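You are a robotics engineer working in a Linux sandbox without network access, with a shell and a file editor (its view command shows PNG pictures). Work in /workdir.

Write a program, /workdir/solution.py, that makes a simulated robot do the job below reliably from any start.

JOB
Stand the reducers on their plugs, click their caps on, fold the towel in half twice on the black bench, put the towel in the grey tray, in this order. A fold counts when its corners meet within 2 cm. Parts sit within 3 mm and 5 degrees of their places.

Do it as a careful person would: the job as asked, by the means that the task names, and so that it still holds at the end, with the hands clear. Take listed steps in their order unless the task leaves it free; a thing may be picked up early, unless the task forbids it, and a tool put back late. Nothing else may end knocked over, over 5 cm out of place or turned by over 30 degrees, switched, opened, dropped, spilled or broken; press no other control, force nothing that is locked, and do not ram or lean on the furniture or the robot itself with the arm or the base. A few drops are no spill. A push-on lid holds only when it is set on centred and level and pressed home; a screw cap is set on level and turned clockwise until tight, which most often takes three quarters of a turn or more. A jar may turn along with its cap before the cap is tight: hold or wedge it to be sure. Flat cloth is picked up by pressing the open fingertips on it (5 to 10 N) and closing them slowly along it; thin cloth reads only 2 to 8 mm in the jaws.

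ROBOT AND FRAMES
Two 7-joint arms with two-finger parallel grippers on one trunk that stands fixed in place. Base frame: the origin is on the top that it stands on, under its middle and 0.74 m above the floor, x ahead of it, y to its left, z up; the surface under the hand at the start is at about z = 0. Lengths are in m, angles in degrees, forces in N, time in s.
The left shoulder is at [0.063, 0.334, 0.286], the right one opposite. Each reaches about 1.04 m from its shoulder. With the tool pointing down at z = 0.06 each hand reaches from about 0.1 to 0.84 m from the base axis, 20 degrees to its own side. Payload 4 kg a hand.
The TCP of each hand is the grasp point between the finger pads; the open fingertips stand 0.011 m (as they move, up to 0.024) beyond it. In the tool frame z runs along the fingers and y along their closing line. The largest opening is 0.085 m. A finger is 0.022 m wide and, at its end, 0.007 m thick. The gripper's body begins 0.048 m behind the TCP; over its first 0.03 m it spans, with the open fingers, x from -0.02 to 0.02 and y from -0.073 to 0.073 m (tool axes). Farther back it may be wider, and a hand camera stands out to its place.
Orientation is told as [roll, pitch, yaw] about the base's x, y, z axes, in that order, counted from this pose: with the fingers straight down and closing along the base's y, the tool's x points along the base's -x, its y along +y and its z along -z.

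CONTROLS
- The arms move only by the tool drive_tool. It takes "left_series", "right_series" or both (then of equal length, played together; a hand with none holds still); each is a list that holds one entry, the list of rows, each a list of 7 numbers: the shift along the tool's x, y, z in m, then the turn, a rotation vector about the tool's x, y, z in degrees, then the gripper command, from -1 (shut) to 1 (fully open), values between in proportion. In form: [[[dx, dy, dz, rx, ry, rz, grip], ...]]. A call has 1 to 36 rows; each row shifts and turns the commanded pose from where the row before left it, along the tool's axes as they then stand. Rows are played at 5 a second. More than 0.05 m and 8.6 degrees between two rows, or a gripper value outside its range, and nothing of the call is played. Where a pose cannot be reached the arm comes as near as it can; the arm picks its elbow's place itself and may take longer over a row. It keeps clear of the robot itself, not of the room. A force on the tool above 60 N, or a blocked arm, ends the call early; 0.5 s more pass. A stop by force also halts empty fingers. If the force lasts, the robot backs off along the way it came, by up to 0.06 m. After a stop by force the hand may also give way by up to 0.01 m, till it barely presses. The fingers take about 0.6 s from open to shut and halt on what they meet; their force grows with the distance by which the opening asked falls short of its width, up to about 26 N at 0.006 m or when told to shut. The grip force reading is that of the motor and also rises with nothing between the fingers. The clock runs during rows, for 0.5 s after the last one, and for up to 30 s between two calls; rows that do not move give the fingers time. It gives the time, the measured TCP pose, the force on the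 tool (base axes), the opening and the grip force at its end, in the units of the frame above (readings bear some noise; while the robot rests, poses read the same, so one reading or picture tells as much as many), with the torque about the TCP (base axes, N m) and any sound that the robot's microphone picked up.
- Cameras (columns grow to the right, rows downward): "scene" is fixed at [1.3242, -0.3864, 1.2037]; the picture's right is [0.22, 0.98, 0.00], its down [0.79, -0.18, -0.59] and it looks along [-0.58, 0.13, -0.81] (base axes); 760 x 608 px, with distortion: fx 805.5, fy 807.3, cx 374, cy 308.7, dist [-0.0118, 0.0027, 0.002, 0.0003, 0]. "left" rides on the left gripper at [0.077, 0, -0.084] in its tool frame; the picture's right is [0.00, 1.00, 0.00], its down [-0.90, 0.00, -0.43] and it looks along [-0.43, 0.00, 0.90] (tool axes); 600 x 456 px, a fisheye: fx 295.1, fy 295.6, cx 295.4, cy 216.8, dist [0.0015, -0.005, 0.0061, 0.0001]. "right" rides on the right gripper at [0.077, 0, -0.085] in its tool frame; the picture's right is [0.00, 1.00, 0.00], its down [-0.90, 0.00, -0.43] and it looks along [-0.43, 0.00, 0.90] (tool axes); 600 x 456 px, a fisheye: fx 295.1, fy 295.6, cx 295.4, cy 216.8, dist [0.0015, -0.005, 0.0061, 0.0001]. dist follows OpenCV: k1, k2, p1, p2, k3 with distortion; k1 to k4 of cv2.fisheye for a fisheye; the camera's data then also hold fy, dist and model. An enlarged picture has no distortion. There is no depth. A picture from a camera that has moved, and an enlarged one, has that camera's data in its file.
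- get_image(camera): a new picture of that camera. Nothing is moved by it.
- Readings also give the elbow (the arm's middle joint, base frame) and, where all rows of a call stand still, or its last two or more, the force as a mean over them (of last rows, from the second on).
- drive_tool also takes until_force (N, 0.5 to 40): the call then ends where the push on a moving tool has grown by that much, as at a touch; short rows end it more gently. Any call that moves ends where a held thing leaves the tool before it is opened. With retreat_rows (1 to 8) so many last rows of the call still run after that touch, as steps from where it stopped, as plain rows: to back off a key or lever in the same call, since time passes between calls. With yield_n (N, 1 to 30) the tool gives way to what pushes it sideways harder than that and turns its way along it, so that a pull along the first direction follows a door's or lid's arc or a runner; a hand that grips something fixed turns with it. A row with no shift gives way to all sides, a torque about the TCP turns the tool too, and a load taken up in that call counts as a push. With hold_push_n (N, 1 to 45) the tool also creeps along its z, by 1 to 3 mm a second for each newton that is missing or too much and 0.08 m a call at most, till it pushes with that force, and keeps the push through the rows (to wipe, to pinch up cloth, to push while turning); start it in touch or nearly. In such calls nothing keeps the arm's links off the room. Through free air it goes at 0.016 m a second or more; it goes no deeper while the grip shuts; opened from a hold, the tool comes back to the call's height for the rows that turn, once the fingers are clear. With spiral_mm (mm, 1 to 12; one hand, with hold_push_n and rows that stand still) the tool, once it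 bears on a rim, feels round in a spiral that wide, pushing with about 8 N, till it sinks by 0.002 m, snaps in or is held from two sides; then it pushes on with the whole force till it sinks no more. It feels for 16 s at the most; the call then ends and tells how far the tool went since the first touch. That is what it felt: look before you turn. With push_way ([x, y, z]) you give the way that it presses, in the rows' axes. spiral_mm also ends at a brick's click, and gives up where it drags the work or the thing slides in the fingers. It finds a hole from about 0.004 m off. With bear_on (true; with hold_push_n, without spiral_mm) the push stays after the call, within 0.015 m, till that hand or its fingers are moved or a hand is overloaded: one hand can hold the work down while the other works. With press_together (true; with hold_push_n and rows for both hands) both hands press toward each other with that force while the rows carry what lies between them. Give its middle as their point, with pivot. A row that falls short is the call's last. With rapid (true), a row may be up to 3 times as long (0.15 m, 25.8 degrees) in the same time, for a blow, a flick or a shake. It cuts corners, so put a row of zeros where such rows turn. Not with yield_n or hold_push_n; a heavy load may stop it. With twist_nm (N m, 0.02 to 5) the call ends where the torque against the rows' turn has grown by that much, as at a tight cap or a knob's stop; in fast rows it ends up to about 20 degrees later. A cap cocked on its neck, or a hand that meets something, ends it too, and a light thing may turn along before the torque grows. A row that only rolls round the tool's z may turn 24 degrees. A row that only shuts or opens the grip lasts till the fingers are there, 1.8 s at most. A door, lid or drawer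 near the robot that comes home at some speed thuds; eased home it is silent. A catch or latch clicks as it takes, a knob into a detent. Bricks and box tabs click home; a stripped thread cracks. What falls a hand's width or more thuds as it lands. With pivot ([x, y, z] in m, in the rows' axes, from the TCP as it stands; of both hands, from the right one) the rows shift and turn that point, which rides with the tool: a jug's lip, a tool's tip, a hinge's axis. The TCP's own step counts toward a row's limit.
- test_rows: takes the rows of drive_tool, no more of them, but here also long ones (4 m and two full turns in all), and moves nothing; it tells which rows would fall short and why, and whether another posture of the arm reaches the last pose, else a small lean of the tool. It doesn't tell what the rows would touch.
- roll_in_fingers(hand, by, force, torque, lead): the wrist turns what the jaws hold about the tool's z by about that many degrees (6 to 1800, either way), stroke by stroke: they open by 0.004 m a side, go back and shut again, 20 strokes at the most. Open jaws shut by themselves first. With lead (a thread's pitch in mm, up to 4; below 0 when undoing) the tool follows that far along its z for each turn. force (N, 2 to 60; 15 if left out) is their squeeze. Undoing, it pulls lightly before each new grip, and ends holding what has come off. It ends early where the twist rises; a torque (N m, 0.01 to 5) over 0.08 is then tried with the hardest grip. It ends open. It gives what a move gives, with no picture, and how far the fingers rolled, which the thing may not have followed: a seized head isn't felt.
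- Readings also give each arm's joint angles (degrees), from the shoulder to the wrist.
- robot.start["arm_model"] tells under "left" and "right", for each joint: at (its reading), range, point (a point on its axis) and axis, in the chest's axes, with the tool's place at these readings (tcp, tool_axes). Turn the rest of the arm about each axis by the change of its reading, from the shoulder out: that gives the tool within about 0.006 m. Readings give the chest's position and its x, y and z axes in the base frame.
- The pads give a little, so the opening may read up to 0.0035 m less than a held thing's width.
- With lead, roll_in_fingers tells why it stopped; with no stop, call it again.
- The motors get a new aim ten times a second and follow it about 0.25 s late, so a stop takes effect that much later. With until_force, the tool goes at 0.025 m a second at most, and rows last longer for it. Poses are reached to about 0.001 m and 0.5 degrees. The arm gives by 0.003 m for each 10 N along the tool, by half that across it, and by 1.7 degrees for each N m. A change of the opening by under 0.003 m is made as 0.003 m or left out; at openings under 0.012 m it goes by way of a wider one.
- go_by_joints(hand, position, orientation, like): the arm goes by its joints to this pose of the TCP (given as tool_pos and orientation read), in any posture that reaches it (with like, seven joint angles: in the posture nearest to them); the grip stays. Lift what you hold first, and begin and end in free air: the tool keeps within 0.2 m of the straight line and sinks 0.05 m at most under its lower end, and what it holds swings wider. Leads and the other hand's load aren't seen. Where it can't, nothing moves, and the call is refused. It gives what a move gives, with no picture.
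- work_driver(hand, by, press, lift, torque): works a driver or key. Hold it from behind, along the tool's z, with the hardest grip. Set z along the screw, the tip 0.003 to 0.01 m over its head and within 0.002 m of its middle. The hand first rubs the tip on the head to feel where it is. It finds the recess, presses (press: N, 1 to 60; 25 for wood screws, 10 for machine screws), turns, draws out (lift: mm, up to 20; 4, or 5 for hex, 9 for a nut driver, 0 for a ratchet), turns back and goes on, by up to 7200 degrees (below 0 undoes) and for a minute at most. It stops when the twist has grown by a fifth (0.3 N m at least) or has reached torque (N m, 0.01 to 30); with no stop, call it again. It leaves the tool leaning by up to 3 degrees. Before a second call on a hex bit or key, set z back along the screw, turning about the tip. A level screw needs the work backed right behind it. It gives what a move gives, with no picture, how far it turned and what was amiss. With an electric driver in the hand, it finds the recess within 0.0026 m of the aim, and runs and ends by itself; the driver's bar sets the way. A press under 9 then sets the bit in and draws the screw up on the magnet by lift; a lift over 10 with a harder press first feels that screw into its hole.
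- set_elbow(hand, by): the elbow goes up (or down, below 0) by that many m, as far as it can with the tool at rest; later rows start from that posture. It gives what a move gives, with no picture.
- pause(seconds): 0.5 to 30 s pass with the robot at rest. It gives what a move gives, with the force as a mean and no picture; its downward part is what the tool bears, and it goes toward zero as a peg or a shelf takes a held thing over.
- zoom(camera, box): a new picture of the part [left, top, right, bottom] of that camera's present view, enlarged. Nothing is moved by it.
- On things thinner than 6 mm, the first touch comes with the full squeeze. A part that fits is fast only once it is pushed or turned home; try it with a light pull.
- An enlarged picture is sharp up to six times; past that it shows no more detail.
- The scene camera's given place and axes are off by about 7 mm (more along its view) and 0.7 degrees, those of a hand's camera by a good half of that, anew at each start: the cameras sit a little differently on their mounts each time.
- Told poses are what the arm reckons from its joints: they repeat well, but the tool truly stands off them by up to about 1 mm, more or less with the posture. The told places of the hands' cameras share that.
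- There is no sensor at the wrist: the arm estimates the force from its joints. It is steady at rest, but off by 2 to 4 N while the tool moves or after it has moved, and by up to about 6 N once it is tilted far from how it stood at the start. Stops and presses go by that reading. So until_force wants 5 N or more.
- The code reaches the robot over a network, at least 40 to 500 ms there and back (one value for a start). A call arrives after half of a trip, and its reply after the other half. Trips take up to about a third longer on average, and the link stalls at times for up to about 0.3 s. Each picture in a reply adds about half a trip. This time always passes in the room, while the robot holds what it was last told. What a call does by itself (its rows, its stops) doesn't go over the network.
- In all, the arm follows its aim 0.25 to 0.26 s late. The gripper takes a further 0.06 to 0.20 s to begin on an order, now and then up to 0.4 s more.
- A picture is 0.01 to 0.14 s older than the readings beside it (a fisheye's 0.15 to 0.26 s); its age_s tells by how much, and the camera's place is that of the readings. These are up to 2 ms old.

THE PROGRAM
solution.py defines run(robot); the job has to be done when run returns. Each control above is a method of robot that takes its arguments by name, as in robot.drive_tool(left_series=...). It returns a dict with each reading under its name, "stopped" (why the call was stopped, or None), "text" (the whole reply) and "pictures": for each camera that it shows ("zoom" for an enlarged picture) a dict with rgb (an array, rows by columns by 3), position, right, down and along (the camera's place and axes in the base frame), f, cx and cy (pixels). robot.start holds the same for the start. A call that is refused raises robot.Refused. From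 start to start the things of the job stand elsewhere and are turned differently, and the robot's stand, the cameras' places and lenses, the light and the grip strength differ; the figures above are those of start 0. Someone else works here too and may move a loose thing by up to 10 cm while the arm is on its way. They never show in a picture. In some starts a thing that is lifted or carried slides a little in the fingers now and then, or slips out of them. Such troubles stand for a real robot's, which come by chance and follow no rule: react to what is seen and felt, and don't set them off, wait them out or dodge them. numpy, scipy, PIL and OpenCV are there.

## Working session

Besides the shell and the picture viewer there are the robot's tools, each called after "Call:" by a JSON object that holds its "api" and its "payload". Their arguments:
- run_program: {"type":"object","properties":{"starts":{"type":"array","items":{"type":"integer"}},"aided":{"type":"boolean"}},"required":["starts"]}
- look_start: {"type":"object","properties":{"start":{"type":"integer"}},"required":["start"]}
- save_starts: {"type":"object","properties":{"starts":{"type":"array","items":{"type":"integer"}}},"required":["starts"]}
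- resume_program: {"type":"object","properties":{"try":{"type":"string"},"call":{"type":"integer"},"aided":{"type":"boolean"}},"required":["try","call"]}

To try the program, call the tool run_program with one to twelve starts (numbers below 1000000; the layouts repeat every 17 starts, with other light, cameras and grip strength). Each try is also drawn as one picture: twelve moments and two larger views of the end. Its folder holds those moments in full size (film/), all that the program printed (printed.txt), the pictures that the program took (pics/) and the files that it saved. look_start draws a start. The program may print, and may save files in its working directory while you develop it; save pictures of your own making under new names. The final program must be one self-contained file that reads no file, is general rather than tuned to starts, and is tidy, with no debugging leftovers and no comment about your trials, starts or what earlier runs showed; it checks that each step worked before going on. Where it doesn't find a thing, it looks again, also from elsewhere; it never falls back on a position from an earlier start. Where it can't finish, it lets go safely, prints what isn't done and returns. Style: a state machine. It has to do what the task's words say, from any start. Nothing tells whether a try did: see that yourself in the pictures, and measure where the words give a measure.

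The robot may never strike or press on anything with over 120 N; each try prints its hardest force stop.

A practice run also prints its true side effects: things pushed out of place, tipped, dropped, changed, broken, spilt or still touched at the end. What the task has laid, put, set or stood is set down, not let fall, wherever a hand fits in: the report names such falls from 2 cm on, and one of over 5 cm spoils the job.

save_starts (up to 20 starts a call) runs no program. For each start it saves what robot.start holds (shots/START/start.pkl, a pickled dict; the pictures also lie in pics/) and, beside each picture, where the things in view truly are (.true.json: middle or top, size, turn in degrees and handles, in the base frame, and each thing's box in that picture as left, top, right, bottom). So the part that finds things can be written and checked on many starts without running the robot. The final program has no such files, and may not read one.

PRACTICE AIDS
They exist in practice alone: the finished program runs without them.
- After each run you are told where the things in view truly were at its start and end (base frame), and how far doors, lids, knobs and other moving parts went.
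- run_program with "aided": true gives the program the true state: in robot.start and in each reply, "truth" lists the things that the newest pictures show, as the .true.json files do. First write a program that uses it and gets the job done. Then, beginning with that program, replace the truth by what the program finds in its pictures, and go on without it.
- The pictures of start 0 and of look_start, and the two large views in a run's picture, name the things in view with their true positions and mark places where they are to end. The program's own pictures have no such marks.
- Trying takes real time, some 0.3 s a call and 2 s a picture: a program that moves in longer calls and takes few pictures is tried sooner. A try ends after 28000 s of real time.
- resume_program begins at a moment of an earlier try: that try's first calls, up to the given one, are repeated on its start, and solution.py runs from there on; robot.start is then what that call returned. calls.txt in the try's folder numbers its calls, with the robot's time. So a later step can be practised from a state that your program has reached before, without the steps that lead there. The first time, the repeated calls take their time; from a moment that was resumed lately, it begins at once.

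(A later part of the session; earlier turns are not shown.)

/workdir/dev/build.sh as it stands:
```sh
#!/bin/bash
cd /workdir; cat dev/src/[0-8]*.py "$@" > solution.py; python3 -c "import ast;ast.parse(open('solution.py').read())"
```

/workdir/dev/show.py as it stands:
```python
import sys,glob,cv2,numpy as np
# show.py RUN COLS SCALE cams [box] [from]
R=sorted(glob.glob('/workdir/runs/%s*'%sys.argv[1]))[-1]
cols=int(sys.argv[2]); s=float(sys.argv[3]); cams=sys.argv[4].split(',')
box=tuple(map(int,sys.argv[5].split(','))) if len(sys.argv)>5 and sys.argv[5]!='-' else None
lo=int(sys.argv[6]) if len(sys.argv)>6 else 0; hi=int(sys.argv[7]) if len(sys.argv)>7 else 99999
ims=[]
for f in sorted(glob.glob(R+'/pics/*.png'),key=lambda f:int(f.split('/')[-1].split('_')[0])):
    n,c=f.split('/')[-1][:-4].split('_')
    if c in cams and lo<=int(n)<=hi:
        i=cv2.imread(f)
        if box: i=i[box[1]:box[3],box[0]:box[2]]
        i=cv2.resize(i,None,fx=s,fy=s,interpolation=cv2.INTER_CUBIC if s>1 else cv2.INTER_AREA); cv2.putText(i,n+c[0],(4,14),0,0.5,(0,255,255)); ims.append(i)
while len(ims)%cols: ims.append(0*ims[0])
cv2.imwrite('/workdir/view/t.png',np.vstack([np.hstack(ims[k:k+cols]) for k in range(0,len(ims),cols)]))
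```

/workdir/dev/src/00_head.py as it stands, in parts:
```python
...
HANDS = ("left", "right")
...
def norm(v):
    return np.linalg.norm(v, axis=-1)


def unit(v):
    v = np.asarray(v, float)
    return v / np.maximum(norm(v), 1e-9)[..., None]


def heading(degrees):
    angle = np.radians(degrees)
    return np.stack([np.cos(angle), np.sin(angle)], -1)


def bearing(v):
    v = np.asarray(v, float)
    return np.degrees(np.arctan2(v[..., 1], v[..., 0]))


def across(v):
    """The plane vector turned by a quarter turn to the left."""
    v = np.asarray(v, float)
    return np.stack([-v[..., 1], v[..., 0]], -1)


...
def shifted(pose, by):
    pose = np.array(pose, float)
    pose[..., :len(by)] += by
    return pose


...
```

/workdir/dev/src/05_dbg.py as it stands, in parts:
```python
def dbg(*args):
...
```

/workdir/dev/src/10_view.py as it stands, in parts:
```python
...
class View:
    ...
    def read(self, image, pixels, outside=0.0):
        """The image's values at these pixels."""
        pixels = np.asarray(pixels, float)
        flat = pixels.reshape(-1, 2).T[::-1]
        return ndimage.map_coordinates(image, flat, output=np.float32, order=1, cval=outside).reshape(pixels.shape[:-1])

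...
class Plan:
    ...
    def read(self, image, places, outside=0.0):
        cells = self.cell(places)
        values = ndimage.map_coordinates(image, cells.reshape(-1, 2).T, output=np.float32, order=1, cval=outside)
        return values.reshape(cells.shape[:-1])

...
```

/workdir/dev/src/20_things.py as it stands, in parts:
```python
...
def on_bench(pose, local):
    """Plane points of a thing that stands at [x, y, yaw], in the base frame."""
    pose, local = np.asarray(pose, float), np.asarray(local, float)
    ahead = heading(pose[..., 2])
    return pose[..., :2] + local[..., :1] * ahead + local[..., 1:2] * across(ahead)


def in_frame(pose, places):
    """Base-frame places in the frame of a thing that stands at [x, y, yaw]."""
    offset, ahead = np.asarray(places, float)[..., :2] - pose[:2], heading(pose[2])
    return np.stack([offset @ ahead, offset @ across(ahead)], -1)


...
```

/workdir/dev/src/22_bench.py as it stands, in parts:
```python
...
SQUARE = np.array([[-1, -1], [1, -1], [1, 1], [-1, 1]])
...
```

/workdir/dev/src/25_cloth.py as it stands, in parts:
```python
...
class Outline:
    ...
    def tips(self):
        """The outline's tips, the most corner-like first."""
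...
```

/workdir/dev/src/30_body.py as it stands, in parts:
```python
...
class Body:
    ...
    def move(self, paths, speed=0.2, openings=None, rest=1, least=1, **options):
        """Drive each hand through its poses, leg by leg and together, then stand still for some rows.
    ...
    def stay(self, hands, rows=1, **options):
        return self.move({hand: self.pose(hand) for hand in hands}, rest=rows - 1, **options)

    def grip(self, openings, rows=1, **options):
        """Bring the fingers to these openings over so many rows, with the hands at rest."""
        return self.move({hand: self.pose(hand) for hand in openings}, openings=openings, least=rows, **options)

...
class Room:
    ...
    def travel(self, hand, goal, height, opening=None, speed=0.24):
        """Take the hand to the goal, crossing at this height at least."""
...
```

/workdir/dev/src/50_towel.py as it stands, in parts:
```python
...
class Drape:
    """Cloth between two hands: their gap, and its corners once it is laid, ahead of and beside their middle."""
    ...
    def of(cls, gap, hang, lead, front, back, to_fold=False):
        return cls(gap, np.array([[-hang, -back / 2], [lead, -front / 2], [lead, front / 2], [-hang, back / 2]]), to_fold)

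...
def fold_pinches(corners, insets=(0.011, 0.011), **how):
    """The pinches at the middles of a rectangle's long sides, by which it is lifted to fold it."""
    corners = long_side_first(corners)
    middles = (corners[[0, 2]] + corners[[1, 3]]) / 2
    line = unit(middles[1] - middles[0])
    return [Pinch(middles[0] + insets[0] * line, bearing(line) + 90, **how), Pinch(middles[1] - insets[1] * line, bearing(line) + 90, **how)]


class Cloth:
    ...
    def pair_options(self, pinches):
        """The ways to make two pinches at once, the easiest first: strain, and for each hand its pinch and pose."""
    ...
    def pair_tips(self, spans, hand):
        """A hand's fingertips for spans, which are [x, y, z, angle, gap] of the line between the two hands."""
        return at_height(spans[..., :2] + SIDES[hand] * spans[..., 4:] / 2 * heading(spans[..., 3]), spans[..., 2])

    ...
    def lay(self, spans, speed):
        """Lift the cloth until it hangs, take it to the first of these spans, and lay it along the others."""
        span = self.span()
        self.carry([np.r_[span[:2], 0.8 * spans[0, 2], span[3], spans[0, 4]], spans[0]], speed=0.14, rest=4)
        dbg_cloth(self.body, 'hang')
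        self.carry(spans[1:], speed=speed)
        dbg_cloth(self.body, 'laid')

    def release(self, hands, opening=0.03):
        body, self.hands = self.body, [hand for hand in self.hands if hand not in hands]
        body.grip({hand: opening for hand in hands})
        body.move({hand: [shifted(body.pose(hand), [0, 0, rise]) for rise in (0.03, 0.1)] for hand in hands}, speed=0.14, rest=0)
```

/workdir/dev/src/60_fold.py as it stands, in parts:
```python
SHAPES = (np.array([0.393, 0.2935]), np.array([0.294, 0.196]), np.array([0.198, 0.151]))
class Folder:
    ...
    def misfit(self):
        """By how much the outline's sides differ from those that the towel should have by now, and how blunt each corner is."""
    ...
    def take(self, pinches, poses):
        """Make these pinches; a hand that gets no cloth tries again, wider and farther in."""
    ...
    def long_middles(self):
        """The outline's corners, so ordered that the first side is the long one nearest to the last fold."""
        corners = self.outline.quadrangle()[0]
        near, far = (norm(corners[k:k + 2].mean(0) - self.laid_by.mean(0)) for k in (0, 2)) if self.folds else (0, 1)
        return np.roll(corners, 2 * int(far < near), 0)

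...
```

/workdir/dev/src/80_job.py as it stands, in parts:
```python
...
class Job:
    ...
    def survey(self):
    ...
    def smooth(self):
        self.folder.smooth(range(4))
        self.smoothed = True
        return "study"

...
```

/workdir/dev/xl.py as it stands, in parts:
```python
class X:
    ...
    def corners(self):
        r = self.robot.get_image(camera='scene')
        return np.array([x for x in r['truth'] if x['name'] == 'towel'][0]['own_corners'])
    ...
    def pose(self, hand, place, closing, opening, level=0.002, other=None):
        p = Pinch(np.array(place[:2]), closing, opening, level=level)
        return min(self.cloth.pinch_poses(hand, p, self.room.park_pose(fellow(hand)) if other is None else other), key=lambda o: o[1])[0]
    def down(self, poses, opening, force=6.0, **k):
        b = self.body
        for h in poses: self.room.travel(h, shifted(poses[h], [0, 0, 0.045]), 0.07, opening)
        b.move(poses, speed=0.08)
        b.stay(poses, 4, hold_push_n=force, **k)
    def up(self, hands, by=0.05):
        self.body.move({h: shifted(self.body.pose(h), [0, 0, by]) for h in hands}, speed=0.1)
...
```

View /workdir/view/t.png

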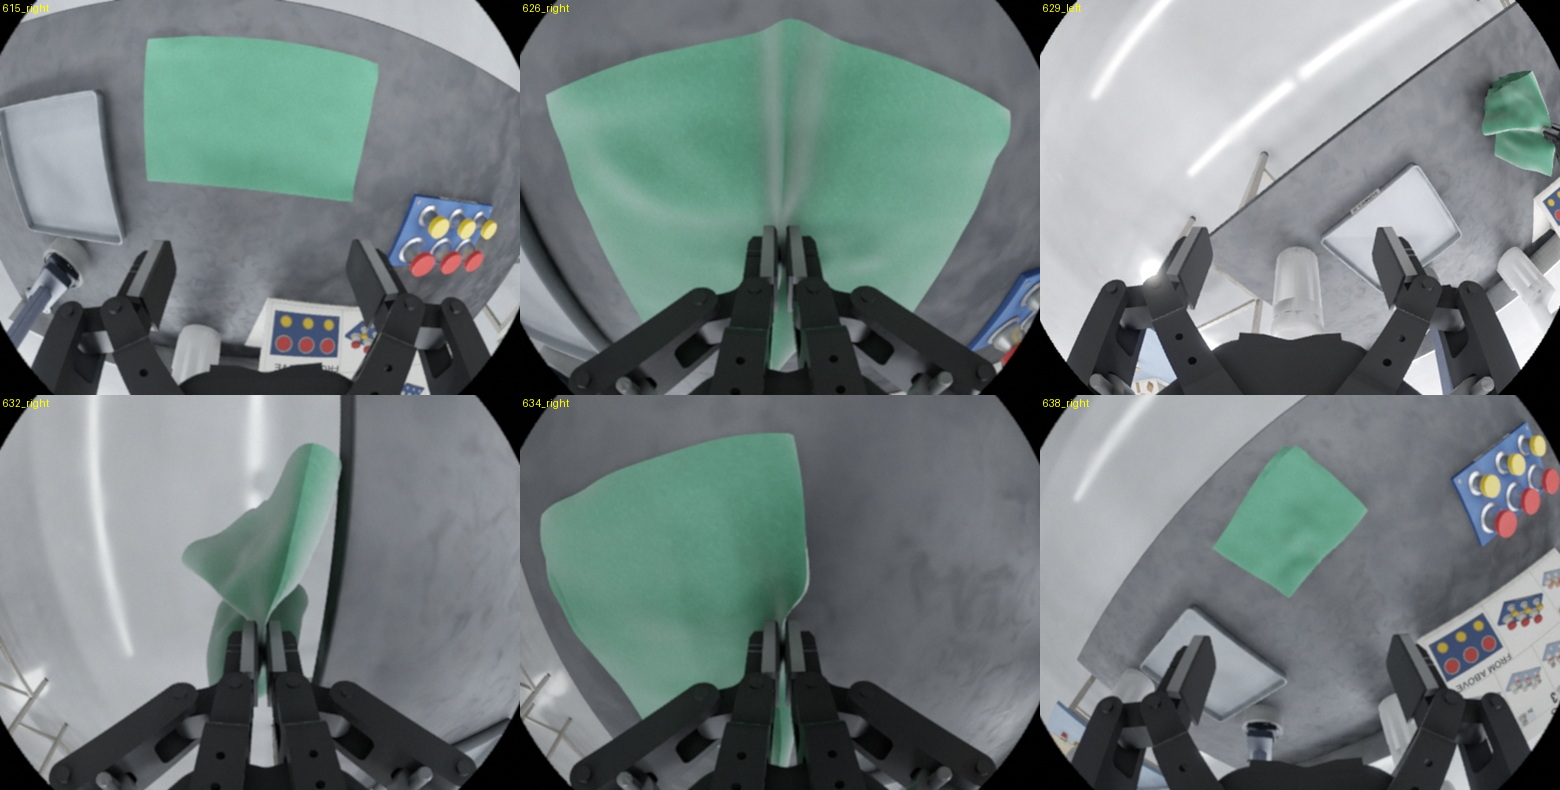

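```bash
cd /workdir; cat > dev/x7.py <<'EOF'

def edge_lay(x, drape, a0, a1, depth, along=0.0):
    cloth, room = x.cloth, x.room
    home = cloth.home[2]
    end = on_bench(room.brink, [in_frame(room.brink, cloth.home)[0] + along, depth])
    beyond = 0.04 + drape.gap / 2 * abs(np.sin(np.radians(a0)))
    mean = (a0 + a1) / 2
    out = end - heading(home + 90 + mean) * (depth + beyond) / np.cos(np.radians(mean))
    spans = np.array([[*out, drape.hang + 0.03, home + a0, drape.gap], [*out, 0.012, home + a0, drape.gap],
                      [*(end - 0.02 * heading(home + 90 + a1)), 0.012, home + a1, drape.gap], [*end, 0.008, home + a1, drape.gap]])
    x.f.expected = on_bench(np.r_[end, home + 90 + a1], drape.corners)
    x.f.laid_by = np.array([cloth.pair_tips(spans[-1], hand)[:2] for hand in HANDS])
    cloth.lay(spans, 0.08)

def fold1(x, a0, a1, depth, along):
    f, cloth = x.f, x.cloth
    pinches = fold_pinches(f.long_middles())
    length, width = SHAPES[0]; lead = 0.018
    drape = Drape.of(norm(pinches[0].place - pinches[1].place) + 0.002, length / 2 - lead, lead, width, width)
    strain, shared, poses = cloth.pair_options(pinches)[0]
    f.take(shared, poses)
    edge_lay(x, drape, a0, a1, depth, along)
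    cloth.release(HANDS, 0.03)
    f.folds = 1

def fold2(x, a0, a1, insets):
    f, cloth = x.f, x.cloth
    pinches = fold_pinches(f.long_middles(), insets, opening=0.052, gathered=0.014)
    length, width = SHAPES[1]; lead = 0.026
    drape = Drape.of(norm(pinches[0].place - pinches[1].place), length / 2 - lead, lead, width, width)
    strain, shared, poses = cloth.pair_options(pinches)[0]
    dbg('fold2', strain, poses['left'], poses['right'])
    f.take(shared, poses)
    edge_lay(x, drape, a0, a1, 0.17)
    cloth.release(HANDS, 0.04)
    f.folds = 2

def run(robot):
    x = X(robot); f = x.f
    f.survey(); f.misfit(); f.smooth(range(4)); f.survey(); f.misfit()
    fold1(x, 0, 30, 0.25, -0.03); f.survey(); f.misfit()
    dbg('T', x.body.reading['time'])
    fold2(x, -8, -8, (0.010, 0.022)); f.survey(); f.misfit()
EOF
./dev/build.sh dev/h0.py dev/xl.py dev/x7.py
```

```text
(no output)
```

Call:
{"api": "resume_program", "payload": {"try": "054_start0", "call": 509, "aided": true}}

```text
start 0: the program ran to its end; ended at 986 s after 75 calls; force stops 0; side effects: none; picture: runs/062_start0/film.png
truly, at the start (base frame, m): large reducer middle [0.805, -0.401, 0.023], turned -83.0 degrees; large reducer middle [0.718, -0.228, 0.023], turned -55.0 degrees; large reducer middle [0.387, -0.254, 0.023], turned -158.0 degrees; small reducer middle [0.684, -0.306, 0.02], turned 96.0 degrees; small reducer middle [0.812, -0.285, 0.02], turned -21.0 degrees; small reducer middle [0.52, 0.029, 0.02], turned -91.0 degrees; red dust cap middle [0.512, -0.146, 0.006], turned -63.0 degrees; red dust cap middle [0.616, -0.102, 0.006], turned 61.0 degrees; red dust cap middle [0.555, -0.222, 0.006], turned 106.0 degrees; yellow dust cap middle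 [0.495, -0.305, 0.006], turned 42.0 degrees; yellow dust cap middle [0.421, 0.016, 0.006], turned 32.0 degrees; yellow dust cap middle [0.446, 0.079, 0.006], turned 170.0 degrees; towel middle [0.345, -0.087, 0.021], its own corners [[0.435, -0.16, 0.01], [0.35, -0.189, 0.001], [0.306, -0.098, 0.023], [0.37, 0.016, 0.001]], 27% lying open; black bench top [0.341, -0.225, 0.0], turned 135.0 degrees; towel tray top [0.153, 0.121, 0.004], turned 139.0 degrees; fittings leaflet middle [0.32, -0.529, 0.133], turned 127.0 degrees
truly, at the end (base frame, m): large reducer middle [0.647, -0.485, 0.035], turned -92.0 degrees; large reducer middle [0.541, -0.379, 0.035], turned -62.0 degrees; large reducer middle [0.594, -0.432, 0.035], turned -153.0 degrees; small reducer middle [0.591, -0.328, 0.032], turned 94.0 degrees; small reducer middle [0.697, -0.435, 0.032], turned -20.0 degrees; small reducer middle [0.644, -0.382, 0.032], turned -94.0 degrees; red dust cap middle [0.594, -0.432, 0.054], turned -67.0 degrees; red dust cap middle [0.647, -0.485, 0.054], turned 61.0 degrees; red dust cap middle [0.541, -0.379, 0.054], turned 122.0 degrees; yellow dust cap middle [0.591, -0.328, 0.049], turned 90.0 degrees; yellow dust cap middle [0.697, -0.435, 0.049], turned 25.0 degrees; yellow dust cap middle [0.644, -0.382, 0.049], turned 135.0 degrees; towel middle [0.524, -0.022, 0.006], its own corners [[0.49, 0.096, 0.002], [0.495, 0.098, 0.006], [0.615, 0.059, 0.004], [0.618, 0.056, 0.004]], 31% lying open; black bench top [0.341, -0.225, 0.0], turned 135.0 degrees; towel tray top [0.153, 0.121, 0.004], turned 139.0 degrees
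```

```bash
cd /workdir; cut -c1-230 runs/062_start0/dbg.txt | grep -v -E "stroke|outline|unmoved|pressed|pinch\]|smoothed" | tail -n +6
```

```text
  pinched [left right] [2.4 2.4]
  carried [0.572 0.122 0.208 135.1 0.278] miss [0.485 0.016 -0.608 -0.012 0.307] [2.4 2.4] None
    [hang] [[0.472 0.228 0.025] [0.684 0.030 0.027] [0.666 0.011 0.031] [0.466 0.208 0.028]] sides [0.290 0.026 0.281 0.021] diag [0.291 0.281] open 0.070 top 0.223 MAX 291 291
  carried [0.422 -0.138 0.009 165.0 0.278] miss [0.311 -0.554 0.501 -0.063 0.546] [2.4 2.4] None
    [laid] [[0.326 0.071 0.009] [0.606 -0.001 0.007] [0.611 -0.010 0.001] [0.331 0.071 0.001]] sides [0.289 0.012 0.291 0.009] diag [0.296 0.284] open 0.490 top 0.024 MAX 296 296
    [survey] [[0.326 0.071 0.009] [0.606 -0.001 0.007] [0.610 -0.010 0.001] [0.331 0.071 0.001]] sides [0.289 0.012 0.291 0.009] diag [0.295 0.284] open 0.520 top 0.013 MAX 295 295
  shape 1 sides [1.8 6.4 7.9 0.442] skew 2.6 stray 2.5 blunt [1.9 -0.124 7.6 4.4] [[0.274 -0.115] [0.559 -0.194] [0.616 0.001] [0.323 0.075]]
T 937.0
fold2 12.9 [0.464 0.017 0.023 254.6 0.000 0.000] [0.419 -0.145 0.023 74.6 0.000 0.000]
  pinched [left right] [2.4 3.6]
  carried [0.636 0.075 0.150 127.1 0.167] miss [0.666 -0.444 -0.622 -0.012 0.100] [2.4 3.9] None
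    [hang] [[0.570 0.146 0.022] [0.593 0.165 0.022] [0.654 0.069 -0.048] [0.578 0.056 0.001]] sides [0.030 0.134 0.091 0.093] diag [0.134 0.112] open 0.130 top 0.166 MAX 134 114
  carried [0.457 -0.060 0.009 127.0 0.167] miss [0.265 0.265 1.2 -0.112 -0.290] [2.4 4.5] None
    [laid] [[0.491 0.095 0.002] [0.496 0.097 0.006] [0.615 0.055 0.006] [0.618 0.051 0.006]] sides [0.007 0.126 0.005 0.134] diag [0.130 0.130] open 0.290 top 0.029 MAX 134 134
    [survey] [[0.490 0.096 0.002] [0.495 0.098 0.006] [0.615 0.059 0.004] [0.618 0.056 0.004]] sides [0.007 0.126 0.004 0.134] diag [0.130 0.130] open 0.310 top 0.026 MAX 134 134
  shape 2 sides [65.8 -28.1 5.0 123.9] skew 112.2 stray 33.3 blunt [108.5 1.3 1.8 4.0] [[0.729 0.012] [0.476 0.088] [0.380 0.011] [0.506 -0.148]]
```

```bash
cd /workdir; grep -A6 "^fold2" runs/062_start0/dbg.txt | cut -c1-200; P=runs/062_start0/pics; ls $P | grep png | tail -12 | tr '\n' ' '; python3 dev/show.py 062 2 1.3 left,right - 615 632
```

```text
fold2 12.9 [0.464 0.017 0.023 254.6 0.000 0.000] [0.419 -0.145 0.023 74.6 0.000 0.000]
  unmoved? left 0.279 20.5 97
  unmoved? right 0.229 9.3 94
  pressed l [0.464 0.017 0.023 254.7 0.100 -0.200] [-1.1 1.8 6.1] r [0.420 -0.144 0.022 74.8 -0.100 0.200] [0.400 -0.100 5.6]
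  pinched [left right] [2.4 3.6]
    [pinch] [[0.348 0.066 0.009] [0.589 -0.002 0.008] [0.602 -0.018 0.001] [0.336 0.063 0.001]] sides [0.250 0.022 0.278 0.015] diag [0.268 0.261] open 0.470 top 0.036 MAX 278 278
    [pinch] [[0.348 0.066 0.009] [0.589 -0.002 0.008] [0.602 -0.018 0.001] [0.336 0.063 0.001]] sides [0.250 0.022 0.278 0.015] diag [0.268 0.261] open 0.470 top 0.035 MAX 278 278
611_scene.png 616_right.png 617_scene.png 620_left.png 621_right.png 629_left.png 630_right.png 632_scene.png 634_scene.png 639_right.png 641_right.png 642_scene.png 
```

View /workdir/view/t.png

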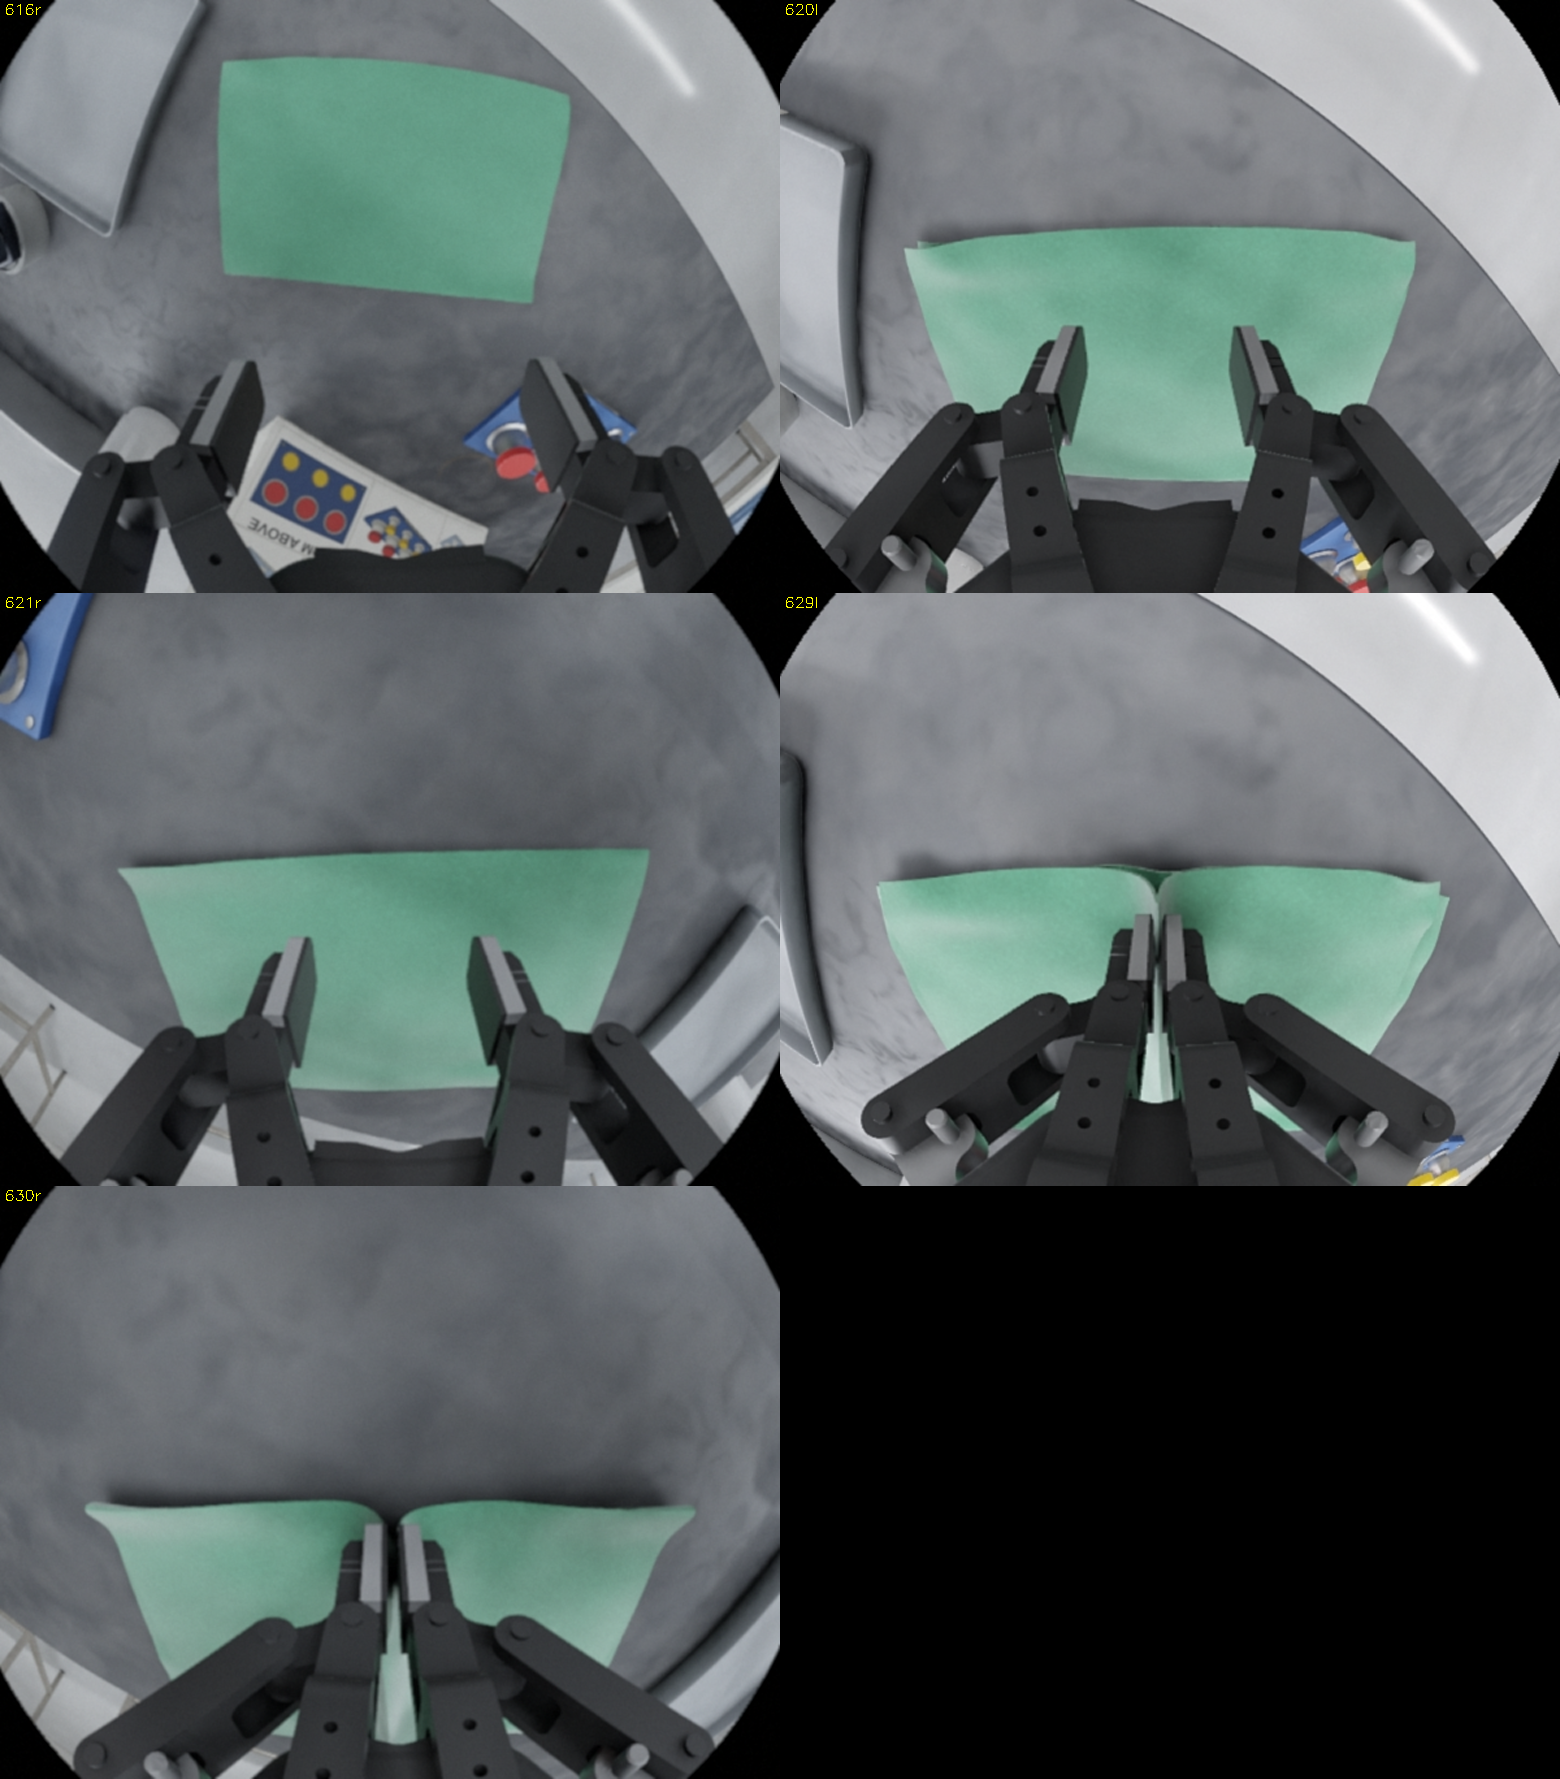

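```bash
cd /workdir; grep -n "" runs/062_start0/calls.txt | sed -n '612,620p' | cut -c1-150; cat > dev/x8.py <<'EOF'

def trial(x, hand, place, closing, force, opening, rows, rise=0.005, gathered=0.014):
    b = x.body
    P = {hand: x.pose(hand, place, closing, opening)}
    c0 = x.corners(); L = lambda c: np.array([norm(c[0] - c[1]), norm(c[2] - c[3])]) * 1e3
    x.down(P, opening, force)
    z = b.tips(hand)[2]
    b.grip({hand: gathered}, rows=rows, hold_push_n=force, rest=0)
    c1 = x.corners()
    x.up([hand], rise); b.grip({hand: 0.0}, rest=0); w = b.width(hand)
    x.up([hand], 0.03); c2 = x.corners(); x.robot.get_image(camera=hand)
    dbg('force', force, 'opening', opening, 'rows', rows, 'gather', L(c0) - L(c1), 'lifted', L(c0) - L(c2), 'width', w * 1e3, b.width(hand) * 1e3)
    x.up([hand], -0.03); b.grip({hand: 0.02}); x.up([hand], 0.05)
    # stretch both layers out again by their ends
    return c0

def run(robot):
    x = X(robot); c = x.corners()
    a, bb = (c[0, :2] + c[3, :2]) / 2, (c[1, :2] + c[2, :2]) / 2
    along = unit(bb - a); inward = -across(along)
    mid = (a + bb) / 2 + 0.02 * inward
    for off, force, opening, rows in TRIALS:
        trial(x, 'right', mid + off * along, bearing(along), force, opening, rows)
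TRIALS = [(0.0, 10.0, 0.052, 5), (0.07, 16.0, 0.052, 5), (-0.07, 10.0, 0.052, 14)]
EOF
./dev/build.sh dev/h0.py dev/xl.py dev/x8.py
```

```text
(no output)
```

Call:
{"api": "resume_program", "payload": {"try": "062_start0", "call": 617, "aided": true}}

```text
refused: call: 1 to 584 in that try
```

```bash
cd /workdir; cat runs/063_start0/dbg.txt
```

```text
cat: runs/063_start0/dbg.txt: No such file or directory
```

```bash
cd /workdir; grep -E "^5[3-6][0-9]" runs/062_start0/calls.txt | cut -c1-70 | sed -n '8,36p'
```

```text
537 900.5 s drive_tool
538 900.7 s get_image
539 901.2 s get_image
540 902.7 s drive_tool
541 904.0 s drive_tool
542 905.4 s drive_tool
543 907.3 s drive_tool
544 908.8 s drive_tool
545 910.1 s drive_tool
546 911.0 s drive_tool
547 911.1 s get_image
548 911.4 s get_image
549 916.3 s drive_tool
550 916.5 s get_image
551 924.5 s drive_tool
552 925.9 s drive_tool
553 926.0 s get_image
554 927.6 s drive_tool
555 929.3 s drive_tool
556 933.2 s drive_tool
557 937.0 s drive_tool
558 937.2 s get_image
559 937.7 s get_image
560 943.9 s drive_tool
561 947.2 s drive_tool
562 947.4 s get_image
563 947.8 s get_image
564 949.3 s drive_tool
565 950.6 s drive_tool
```

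Call:
{"api": "resume_program", "payload": {"try": "062_start0", "call": 557, "aided": true}}

```text
start 0: the program ran to its end; ended at 1002 s after 44 calls; force stops 0; side effects: none; picture: runs/063_start0/film.png
truly, at the start (base frame, m): large reducer middle [0.805, -0.401, 0.023], turned -83.0 degrees; large reducer middle [0.718, -0.228, 0.023], turned -55.0 degrees; large reducer middle [0.387, -0.254, 0.023], turned -158.0 degrees; small reducer middle [0.684, -0.306, 0.02], turned 96.0 degrees; small reducer middle [0.812, -0.285, 0.02], turned -21.0 degrees; small reducer middle [0.52, 0.029, 0.02], turned -91.0 degrees; red dust cap middle [0.512, -0.146, 0.006], turned -63.0 degrees; red dust cap middle [0.616, -0.102, 0.006], turned 61.0 degrees; red dust cap middle [0.555, -0.222, 0.006], turned 106.0 degrees; yellow dust cap middle [0.495, -0.305, 0.006], turned 42.0 degrees; yellow dust cap middle [0.421, 0.016, 0.006], turned 32.0 degrees; yellow dust cap middle [0.446, 0.079, 0.006], turned 170.0 degrees; towel middle [0.345, -0.087, 0.021], its own corners [[0.435, -0.16, 0.01], [0.35, -0.189, 0.001], [0.306, -0.098, 0.023], [0.37, 0.016, 0.001]], 27% lying open; black bench top [0.341, -0.225, 0.0], turned 135.0 degrees; towel tray top [0.153, 0.121, 0.004], turned 139.0 degrees; fittings leaflet middle [0.32, -0.529, 0.133], turned 127.0 degrees
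truly, at the end (base frame, m): large reducer middle [0.647, -0.485, 0.035], turned -92.0 degrees; large reducer middle [0.541, -0.379, 0.035], turned -62.0 degrees; large reducer middle [0.594, -0.432, 0.035], turned -153.0 degrees; small reducer middle [0.591, -0.328, 0.032], turned 94.0 degrees; small reducer middle [0.697, -0.435, 0.032], turned -20.0 degrees; small reducer middle [0.644, -0.382, 0.032], turned -94.0 degrees; red dust cap middle [0.594, -0.432, 0.054], turned -67.0 degrees; red dust cap middle [0.647, -0.485, 0.054], turned 61.0 degrees; red dust cap middle [0.541, -0.379, 0.054], turned 122.0 degrees; yellow dust cap middle [0.591, -0.328, 0.049], turned 90.0 degrees; yellow dust cap middle [0.697, -0.435, 0.049], turned 25.0 degrees; yellow dust cap middle [0.644, -0.382, 0.049], turned 135.0 degrees; towel middle [0.456, -0.034, 0.003], its own corners [[0.366, 0.093, 0.001], [0.598, 0.02, 0.009], [0.617, 0.011, 0.001], [0.372, 0.093, 0.001]], 49% lying open; black bench top [0.341, -0.225, 0.0], turned 135.0 degrees; towel tray top [0.153, 0.121, 0.004], turned 139.0 degrees; grey tray middle [0.153, 0.121, 0.013], turned 139.0 degrees
```

```bash
cd /workdir; cat runs/063_start0/dbg.txt
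```

```text
layout 0
force 10.0 opening 0.052 rows 5 gather [49.2 46.2] lifted [59.6 52.0] width 3.9 3.9
force 16.0 opening 0.052 rows 5 gather [24.1 27.4] lifted [26.3 17.5] width 3.6 2.7
force 10.0 opening 0.052 rows 14 gather [23.0 24.0] lifted [22.9 43.4] width 4.5 4.5
```

```bash
cd /workdir; cat > dev/x8.py <<'EOF'

def trial(x, hand, place, closing, force, opening, rows, gathered=0.014):
    b = x.body
    P = {hand: x.pose(hand, place, closing, opening)}
    c0 = x.corners(); L = lambda c: np.array([norm(c[0] - c[1]), norm(c[2] - c[3])]) * 1e3
    b.move({hand: [shifted(P[hand], [0, 0, 0.018])]}, openings={hand: opening}, speed=0.15)
    b.move(P, speed=0.06)
    b.stay([hand], 4, hold_push_n=force)
    f0 = b.force(hand)[2]
    b.grip({hand: gathered}, rows=rows, hold_push_n=force, rest=0)
    c1 = x.corners(); f1 = b.force(hand)[2]
    b.grip({hand: opening + 0.004}, rows=5, hold_push_n=10.0, rest=0)
    x.up([hand], 0.018)
    dbg('force', force, f0, f1, 'opening', opening, 'rows', rows, 'from', L(c0), 'gather', L(c0) - L(c1))

def run(robot):
    x = X(robot); c = x.corners()
    a, bb = (c[0, :2] + c[3, :2]) / 2, (c[1, :2] + c[2, :2]) / 2
    along = unit(bb - a); inward = -across(along)
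    mid = (a + bb) / 2
    x.room.travel('right', shifted(x.pose('right', mid, bearing(along), 0.052), [0, 0, 0.05]), 0.1, 0.052)
    rng = np.random.default_rng(1)
    for k in range(18):
        force = [6.0, 10.0, 14.0][k % 3]
        trial(x, 'right', mid + rng.uniform(-0.04, 0.04) * along + rng.uniform(0.014, 0.026) * inward, bearing(along), force, 0.052, 5)
EOF
./dev/build.sh dev/h0.py dev/xl.py dev/x8.py
```

```text
(no output)
```

Call:
{"api": "resume_program", "payload": {"try": "062_start0", "call": 557, "aided": true}}

```text
start 0: the program ran to its end; ended at 1138 s after 147 calls; force stops 0; side effects: none; picture: runs/064_start0/film.png
truly, at the start (base frame, m): large reducer middle [0.805, -0.401, 0.023], turned -83.0 degrees; large reducer middle [0.718, -0.228, 0.023], turned -55.0 degrees; large reducer middle [0.387, -0.254, 0.023], turned -158.0 degrees; small reducer middle [0.684, -0.306, 0.02], turned 96.0 degrees; small reducer middle [0.812, -0.285, 0.02], turned -21.0 degrees; small reducer middle [0.52, 0.029, 0.02], turned -91.0 degrees; red dust cap middle [0.512, -0.146, 0.006], turned -63.0 degrees; red dust cap middle [0.616, -0.102, 0.006], turned 61.0 degrees; red dust cap middle [0.555, -0.222, 0.006], turned 106.0 degrees; yellow dust cap middle [0.495, -0.305, 0.006], turned 42.0 degrees; yellow dust cap middle [0.421, 0.016, 0.006], turned 32.0 degrees; yellow dust cap middle [0.446, 0.079, 0.006], turned 170.0 degrees; towel middle [0.345, -0.087, 0.021], its own corners [[0.435, -0.16, 0.01], [0.35, -0.189, 0.001], [0.306, -0.098, 0.023], [0.37, 0.016, 0.001]], 27% lying open; black bench top [0.341, -0.225, 0.0], turned 135.0 degrees; towel tray top [0.153, 0.121, 0.004], turned 139.0 degrees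; fittings leaflet middle [0.32, -0.529, 0.133], turned 127.0 degrees
truly, at the end (base frame, m): large reducer middle [0.647, -0.485, 0.035], turned -92.0 degrees; large reducer middle [0.541, -0.379, 0.035], turned -62.0 degrees; large reducer middle [0.594, -0.432, 0.035], turned -153.0 degrees; small reducer middle [0.591, -0.328, 0.032], turned 94.0 degrees; small reducer middle [0.697, -0.435, 0.032], turned -20.0 degrees; small reducer middle [0.644, -0.382, 0.032], turned -94.0 degrees; red dust cap middle [0.594, -0.432, 0.054], turned -67.0 degrees; red dust cap middle [0.647, -0.485, 0.054], turned 61.0 degrees; red dust cap middle [0.541, -0.379, 0.054], turned 122.0 degrees; yellow dust cap middle [0.591, -0.328, 0.049], turned 90.0 degrees; yellow dust cap middle [0.697, -0.435, 0.049], turned 25.0 degrees; yellow dust cap middle [0.644, -0.382, 0.049], turned 135.0 degrees; towel middle [0.471, 0.005, 0.003], its own corners [[0.339, 0.116, 0.001], [0.578, 0.099, 0.003], [0.618, 0.048, -0.036], [0.36, 0.12, 0.001]], 50% lying open; black bench top [0.341, -0.225, 0.0], turned 135.0 degrees; grey tray middle [0.153, 0.121, 0.013], turned 139.0 degrees
```

```bash
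cd /workdir; cat runs/064_start0/dbg.txt
```

```text
layout 0
force 6.0 6.5 5.7 opening 0.052 rows 5 from [289.1 290.5] gather [49.2 43.4]
force 10.0 10.8 9.3 opening 0.052 rows 5 from [282.4 288.1] gather [46.2 46.7]
force 14.0 14.4 13.2 opening 0.052 rows 5 from [282.9 287.5] gather [47.1 47.8]
force 6.0 5.2 5.8 opening 0.052 rows 5 from [282.8 285.2] gather [47.2 44.1]
force 10.0 10.6 9.6 opening 0.052 rows 5 from [282.1 285.2] gather [50.4 50.0]
force 14.0 14.9 13.3 opening 0.052 rows 5 from [280.9 283.0] gather [54.0 45.8]
force 6.0 6.1 5.8 opening 0.052 rows 5 from [271.0 280.3] gather [69.8 42.3]
force 10.0 10.0 10.5 opening 0.052 rows 5 from [248.5 281.9] gather [49.6 47.1]
force 14.0 13.1 13.7 opening 0.052 rows 5 from [247.8 280.1] gather [44.0 41.4]
force 6.0 6.1 7.1 opening 0.052 rows 5 from [248.5 278.5] gather [47.0 44.2]
force 10.0 10.2 9.6 opening 0.052 rows 5 from [253.5 282.2] gather [64.5 50.1]
force 14.0 13.7 13.2 opening 0.052 rows 5 from [241.6 271.2] gather [52.8 44.2]
force 6.0 7.4 6.1 opening 0.052 rows 5 from [247.8 278.2] gather [55.6 45.9]
force 10.0 10.0 10.1 opening 0.052 rows 5 from [243.3 274.8] gather [57.8 48.8]
force 14.0 14.9 14.4 opening 0.052 rows 5 from [245.0 271.7] gather [49.4 39.6]
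force 6.0 6.6 5.7 opening 0.052 rows 5 from [244.9 271.0] gather [51.3 39.4]
force 10.0 11.3 10.8 opening 0.052 rows 5 from [244.0 270.5] gather [34.4 25.2]
force 14.0 14.0 14.4 opening 0.052 rows 5 from [240.2 272.2] gather [52.4 37.1]
```

```bash
cd /workdir; python3 - <<'EOF'
s=open('dev/x7.py').read()
s=s[:s.index('def run(robot)')].replace("opening=0.052, gathered=0.014)","opening=0.052, gathered=0.014, force=FORCE)")
open('dev/x7lib.py','w').write(s)
EOF
cat > dev/x9.py <<'EOF'
FORCE = 10.0
def run(robot):
    x = X(robot); f = x.f
    f.folds = 1; f.laid_by = np.array([[0.42, -0.14]]); f.expected = np.array([0.45, -0.06]) + 0.17 * SQUARE
    f.survey(); f.misfit()
    fold2(x, -8, -8, (0.010, 0.020)); f.survey(); f.misfit()
EOF
./dev/build.sh dev/h0.py dev/xl.py dev/x7lib.py dev/x9.py
```

```text
(no output)
```

Call:
{"api": "resume_program", "payload": {"try": "062_start0", "call": 557, "aided": true}}

```text
start 0: the program ran to its end; ended at 992 s after 29 calls; force stops 0; side effects: none; picture: runs/065_start0/film.png
truly, at the start (base frame, m): large reducer middle [0.805, -0.401, 0.023], turned -83.0 degrees; large reducer middle [0.718, -0.228, 0.023], turned -55.0 degrees; large reducer middle [0.387, -0.254, 0.023], turned -158.0 degrees; small reducer middle [0.684, -0.306, 0.02], turned 96.0 degrees; small reducer middle [0.812, -0.285, 0.02], turned -21.0 degrees; small reducer middle [0.52, 0.029, 0.02], turned -91.0 degrees; red dust cap middle [0.512, -0.146, 0.006], turned -63.0 degrees; red dust cap middle [0.616, -0.102, 0.006], turned 61.0 degrees; red dust cap middle [0.555, -0.222, 0.006], turned 106.0 degrees; yellow dust cap middle [0.495, -0.305, 0.006], turned 42.0 degrees; yellow dust cap middle [0.421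, 0.016, 0.006], turned 32.0 degrees; yellow dust cap middle [0.446, 0.079, 0.006], turned 170.0 degrees; towel middle [0.345, -0.087, 0.021], its own corners [[0.435, -0.16, 0.01], [0.35, -0.189, 0.001], [0.306, -0.098, 0.023], [0.37, 0.016, 0.001]], 27% lying open; black bench top [0.341, -0.225, 0.0], turned 135.0 degrees; towel tray top [0.153, 0.121, 0.004], turned 139.0 degrees; fittings leaflet middle [0.32, -0.529, 0.133], turned 127.0 degrees
truly, at the end (base frame, m): large reducer middle [0.647, -0.485, 0.035], turned -92.0 degrees; large reducer middle [0.541, -0.379, 0.035], turned -62.0 degrees; large reducer middle [0.594, -0.432, 0.035], turned -153.0 degrees; small reducer middle [0.591, -0.328, 0.032], turned 94.0 degrees; small reducer middle [0.697, -0.435, 0.032], turned -20.0 degrees; small reducer middle [0.644, -0.382, 0.032], turned -94.0 degrees; red dust cap middle [0.594, -0.432, 0.054], turned -67.0 degrees; red dust cap middle [0.647, -0.485, 0.054], turned 61.0 degrees; red dust cap middle [0.541, -0.379, 0.054], turned 122.0 degrees; yellow dust cap middle [0.591, -0.328, 0.049], turned 90.0 degrees; yellow dust cap middle [0.697, -0.435, 0.049], turned 25.0 degrees; yellow dust cap middle [0.644, -0.382, 0.049], turned 135.0 degrees; towel middle [0.524, -0.022, 0.006], its own corners [[0.49, 0.097, 0.001], [0.497, 0.091, 0.009], [0.615, 0.055, 0.007], [0.603, 0.064, 0.014]], 32% lying open; black bench top [0.341, -0.225, 0.0], turned 135.0 degrees; towel tray top [0.153, 0.121, 0.004], turned 139.0 degrees
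```

```bash
cd /workdir; cut -c1-230 runs/065_start0/dbg.txt | grep -v -E "stroke|outline|unmoved|smoothed" | tail -n +4
```

```text
fold2 12.1 [0.465 0.019 0.023 254.6 0.000 0.000] [0.420 -0.144 0.023 74.6 0.000 0.000]
  pressed l [0.466 0.019 0.023 254.5 -0.100 -0.000] [-1.6 3.5 10.8] r [0.421 -0.144 0.022 74.7 -0.100 0.100] [-1.7 -0.800 11.4]
  pinched [left right] [2.7 3.6]
    [pinch] [[0.349 0.068 0.010] [0.590 0.001 0.008] [0.597 -0.008 0.001] [0.350 0.068 0.001]] sides [0.250 0.013 0.258 0.009] diag [0.260 0.249] open 0.460 top 0.034 MAX 260 259
    [pinch] [[0.349 0.068 0.010] [0.590 0.001 0.008] [0.597 -0.008 0.001] [0.350 0.068 0.001]] sides [0.250 0.013 0.258 0.009] diag [0.260 0.249] open 0.460 top 0.034 MAX 260 259
  carried [0.636 0.074 0.151 127.1 0.169] miss [0.678 -0.883 0.232 -0.029 -0.670] [2.7 3.9] None
    [hang] [[0.564 0.143 0.025] [0.589 0.158 0.025] [0.657 0.075 -0.046] [0.580 0.045 0.001]] sides [0.029 0.129 0.095 0.102] diag [0.135 0.116] open 0.130 top 0.168 MAX 135 115
  carried [0.457 -0.059 0.008 127.0 0.171] miss [0.014 0.582 0.200 -0.067 1.3] [2.7 3.9] None
    [laid] [[0.492 0.095 0.001] [0.501 0.089 0.004] [0.616 0.048 0.007] [0.601 0.055 0.020]] sides [0.011 0.122 0.021 0.118] diag [0.133 0.107] open 0.280 top 0.029 MAX 133 133
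    [survey] [[0.490 0.097 0.001] [0.497 0.091 0.009] [0.615 0.055 0.007] [0.603 0.064 0.014]] sides [0.012 0.123 0.017 0.118] diag [0.132 0.109] open 0.320 top 0.030 MAX 132 132
  shape 2 sides [42.6 3.6 -10.9 66.6] skew 71.7 stray 43.5 blunt [72.4 13.4 1.1 0.970] [[0.693 -0.040] [0.501 0.104] [0.381 0.006] [0.499 -0.139]]
```

```bash
cd /workdir; ls runs/065_start0/pics | grep png | tr '\n' ' '; python3 - <<'EOF'
import cv2,glob,numpy as np
fs=[sorted(glob.glob('runs/065_start0/pics/*left.png'))[-1], 'runs/062_start0/pics/629_left.png', sorted(glob.glob('runs/063_start0/pics/*right.png'))[0]]
cv2.imwrite('view/t.png',np.hstack([cv2.resize(cv2.imread(f)[170:350,210:380],None,fx=3,fy=3,interpolation=cv2.INTER_CUBIC) for f in fs]))
EOF
```

```text
619_scene.png 621_right.png 622_scene.png 625_left.png 626_right.png 634_left.png 635_right.png 637_scene.png 639_scene.png 644_right.png 646_right.png 647_scene.png 
```

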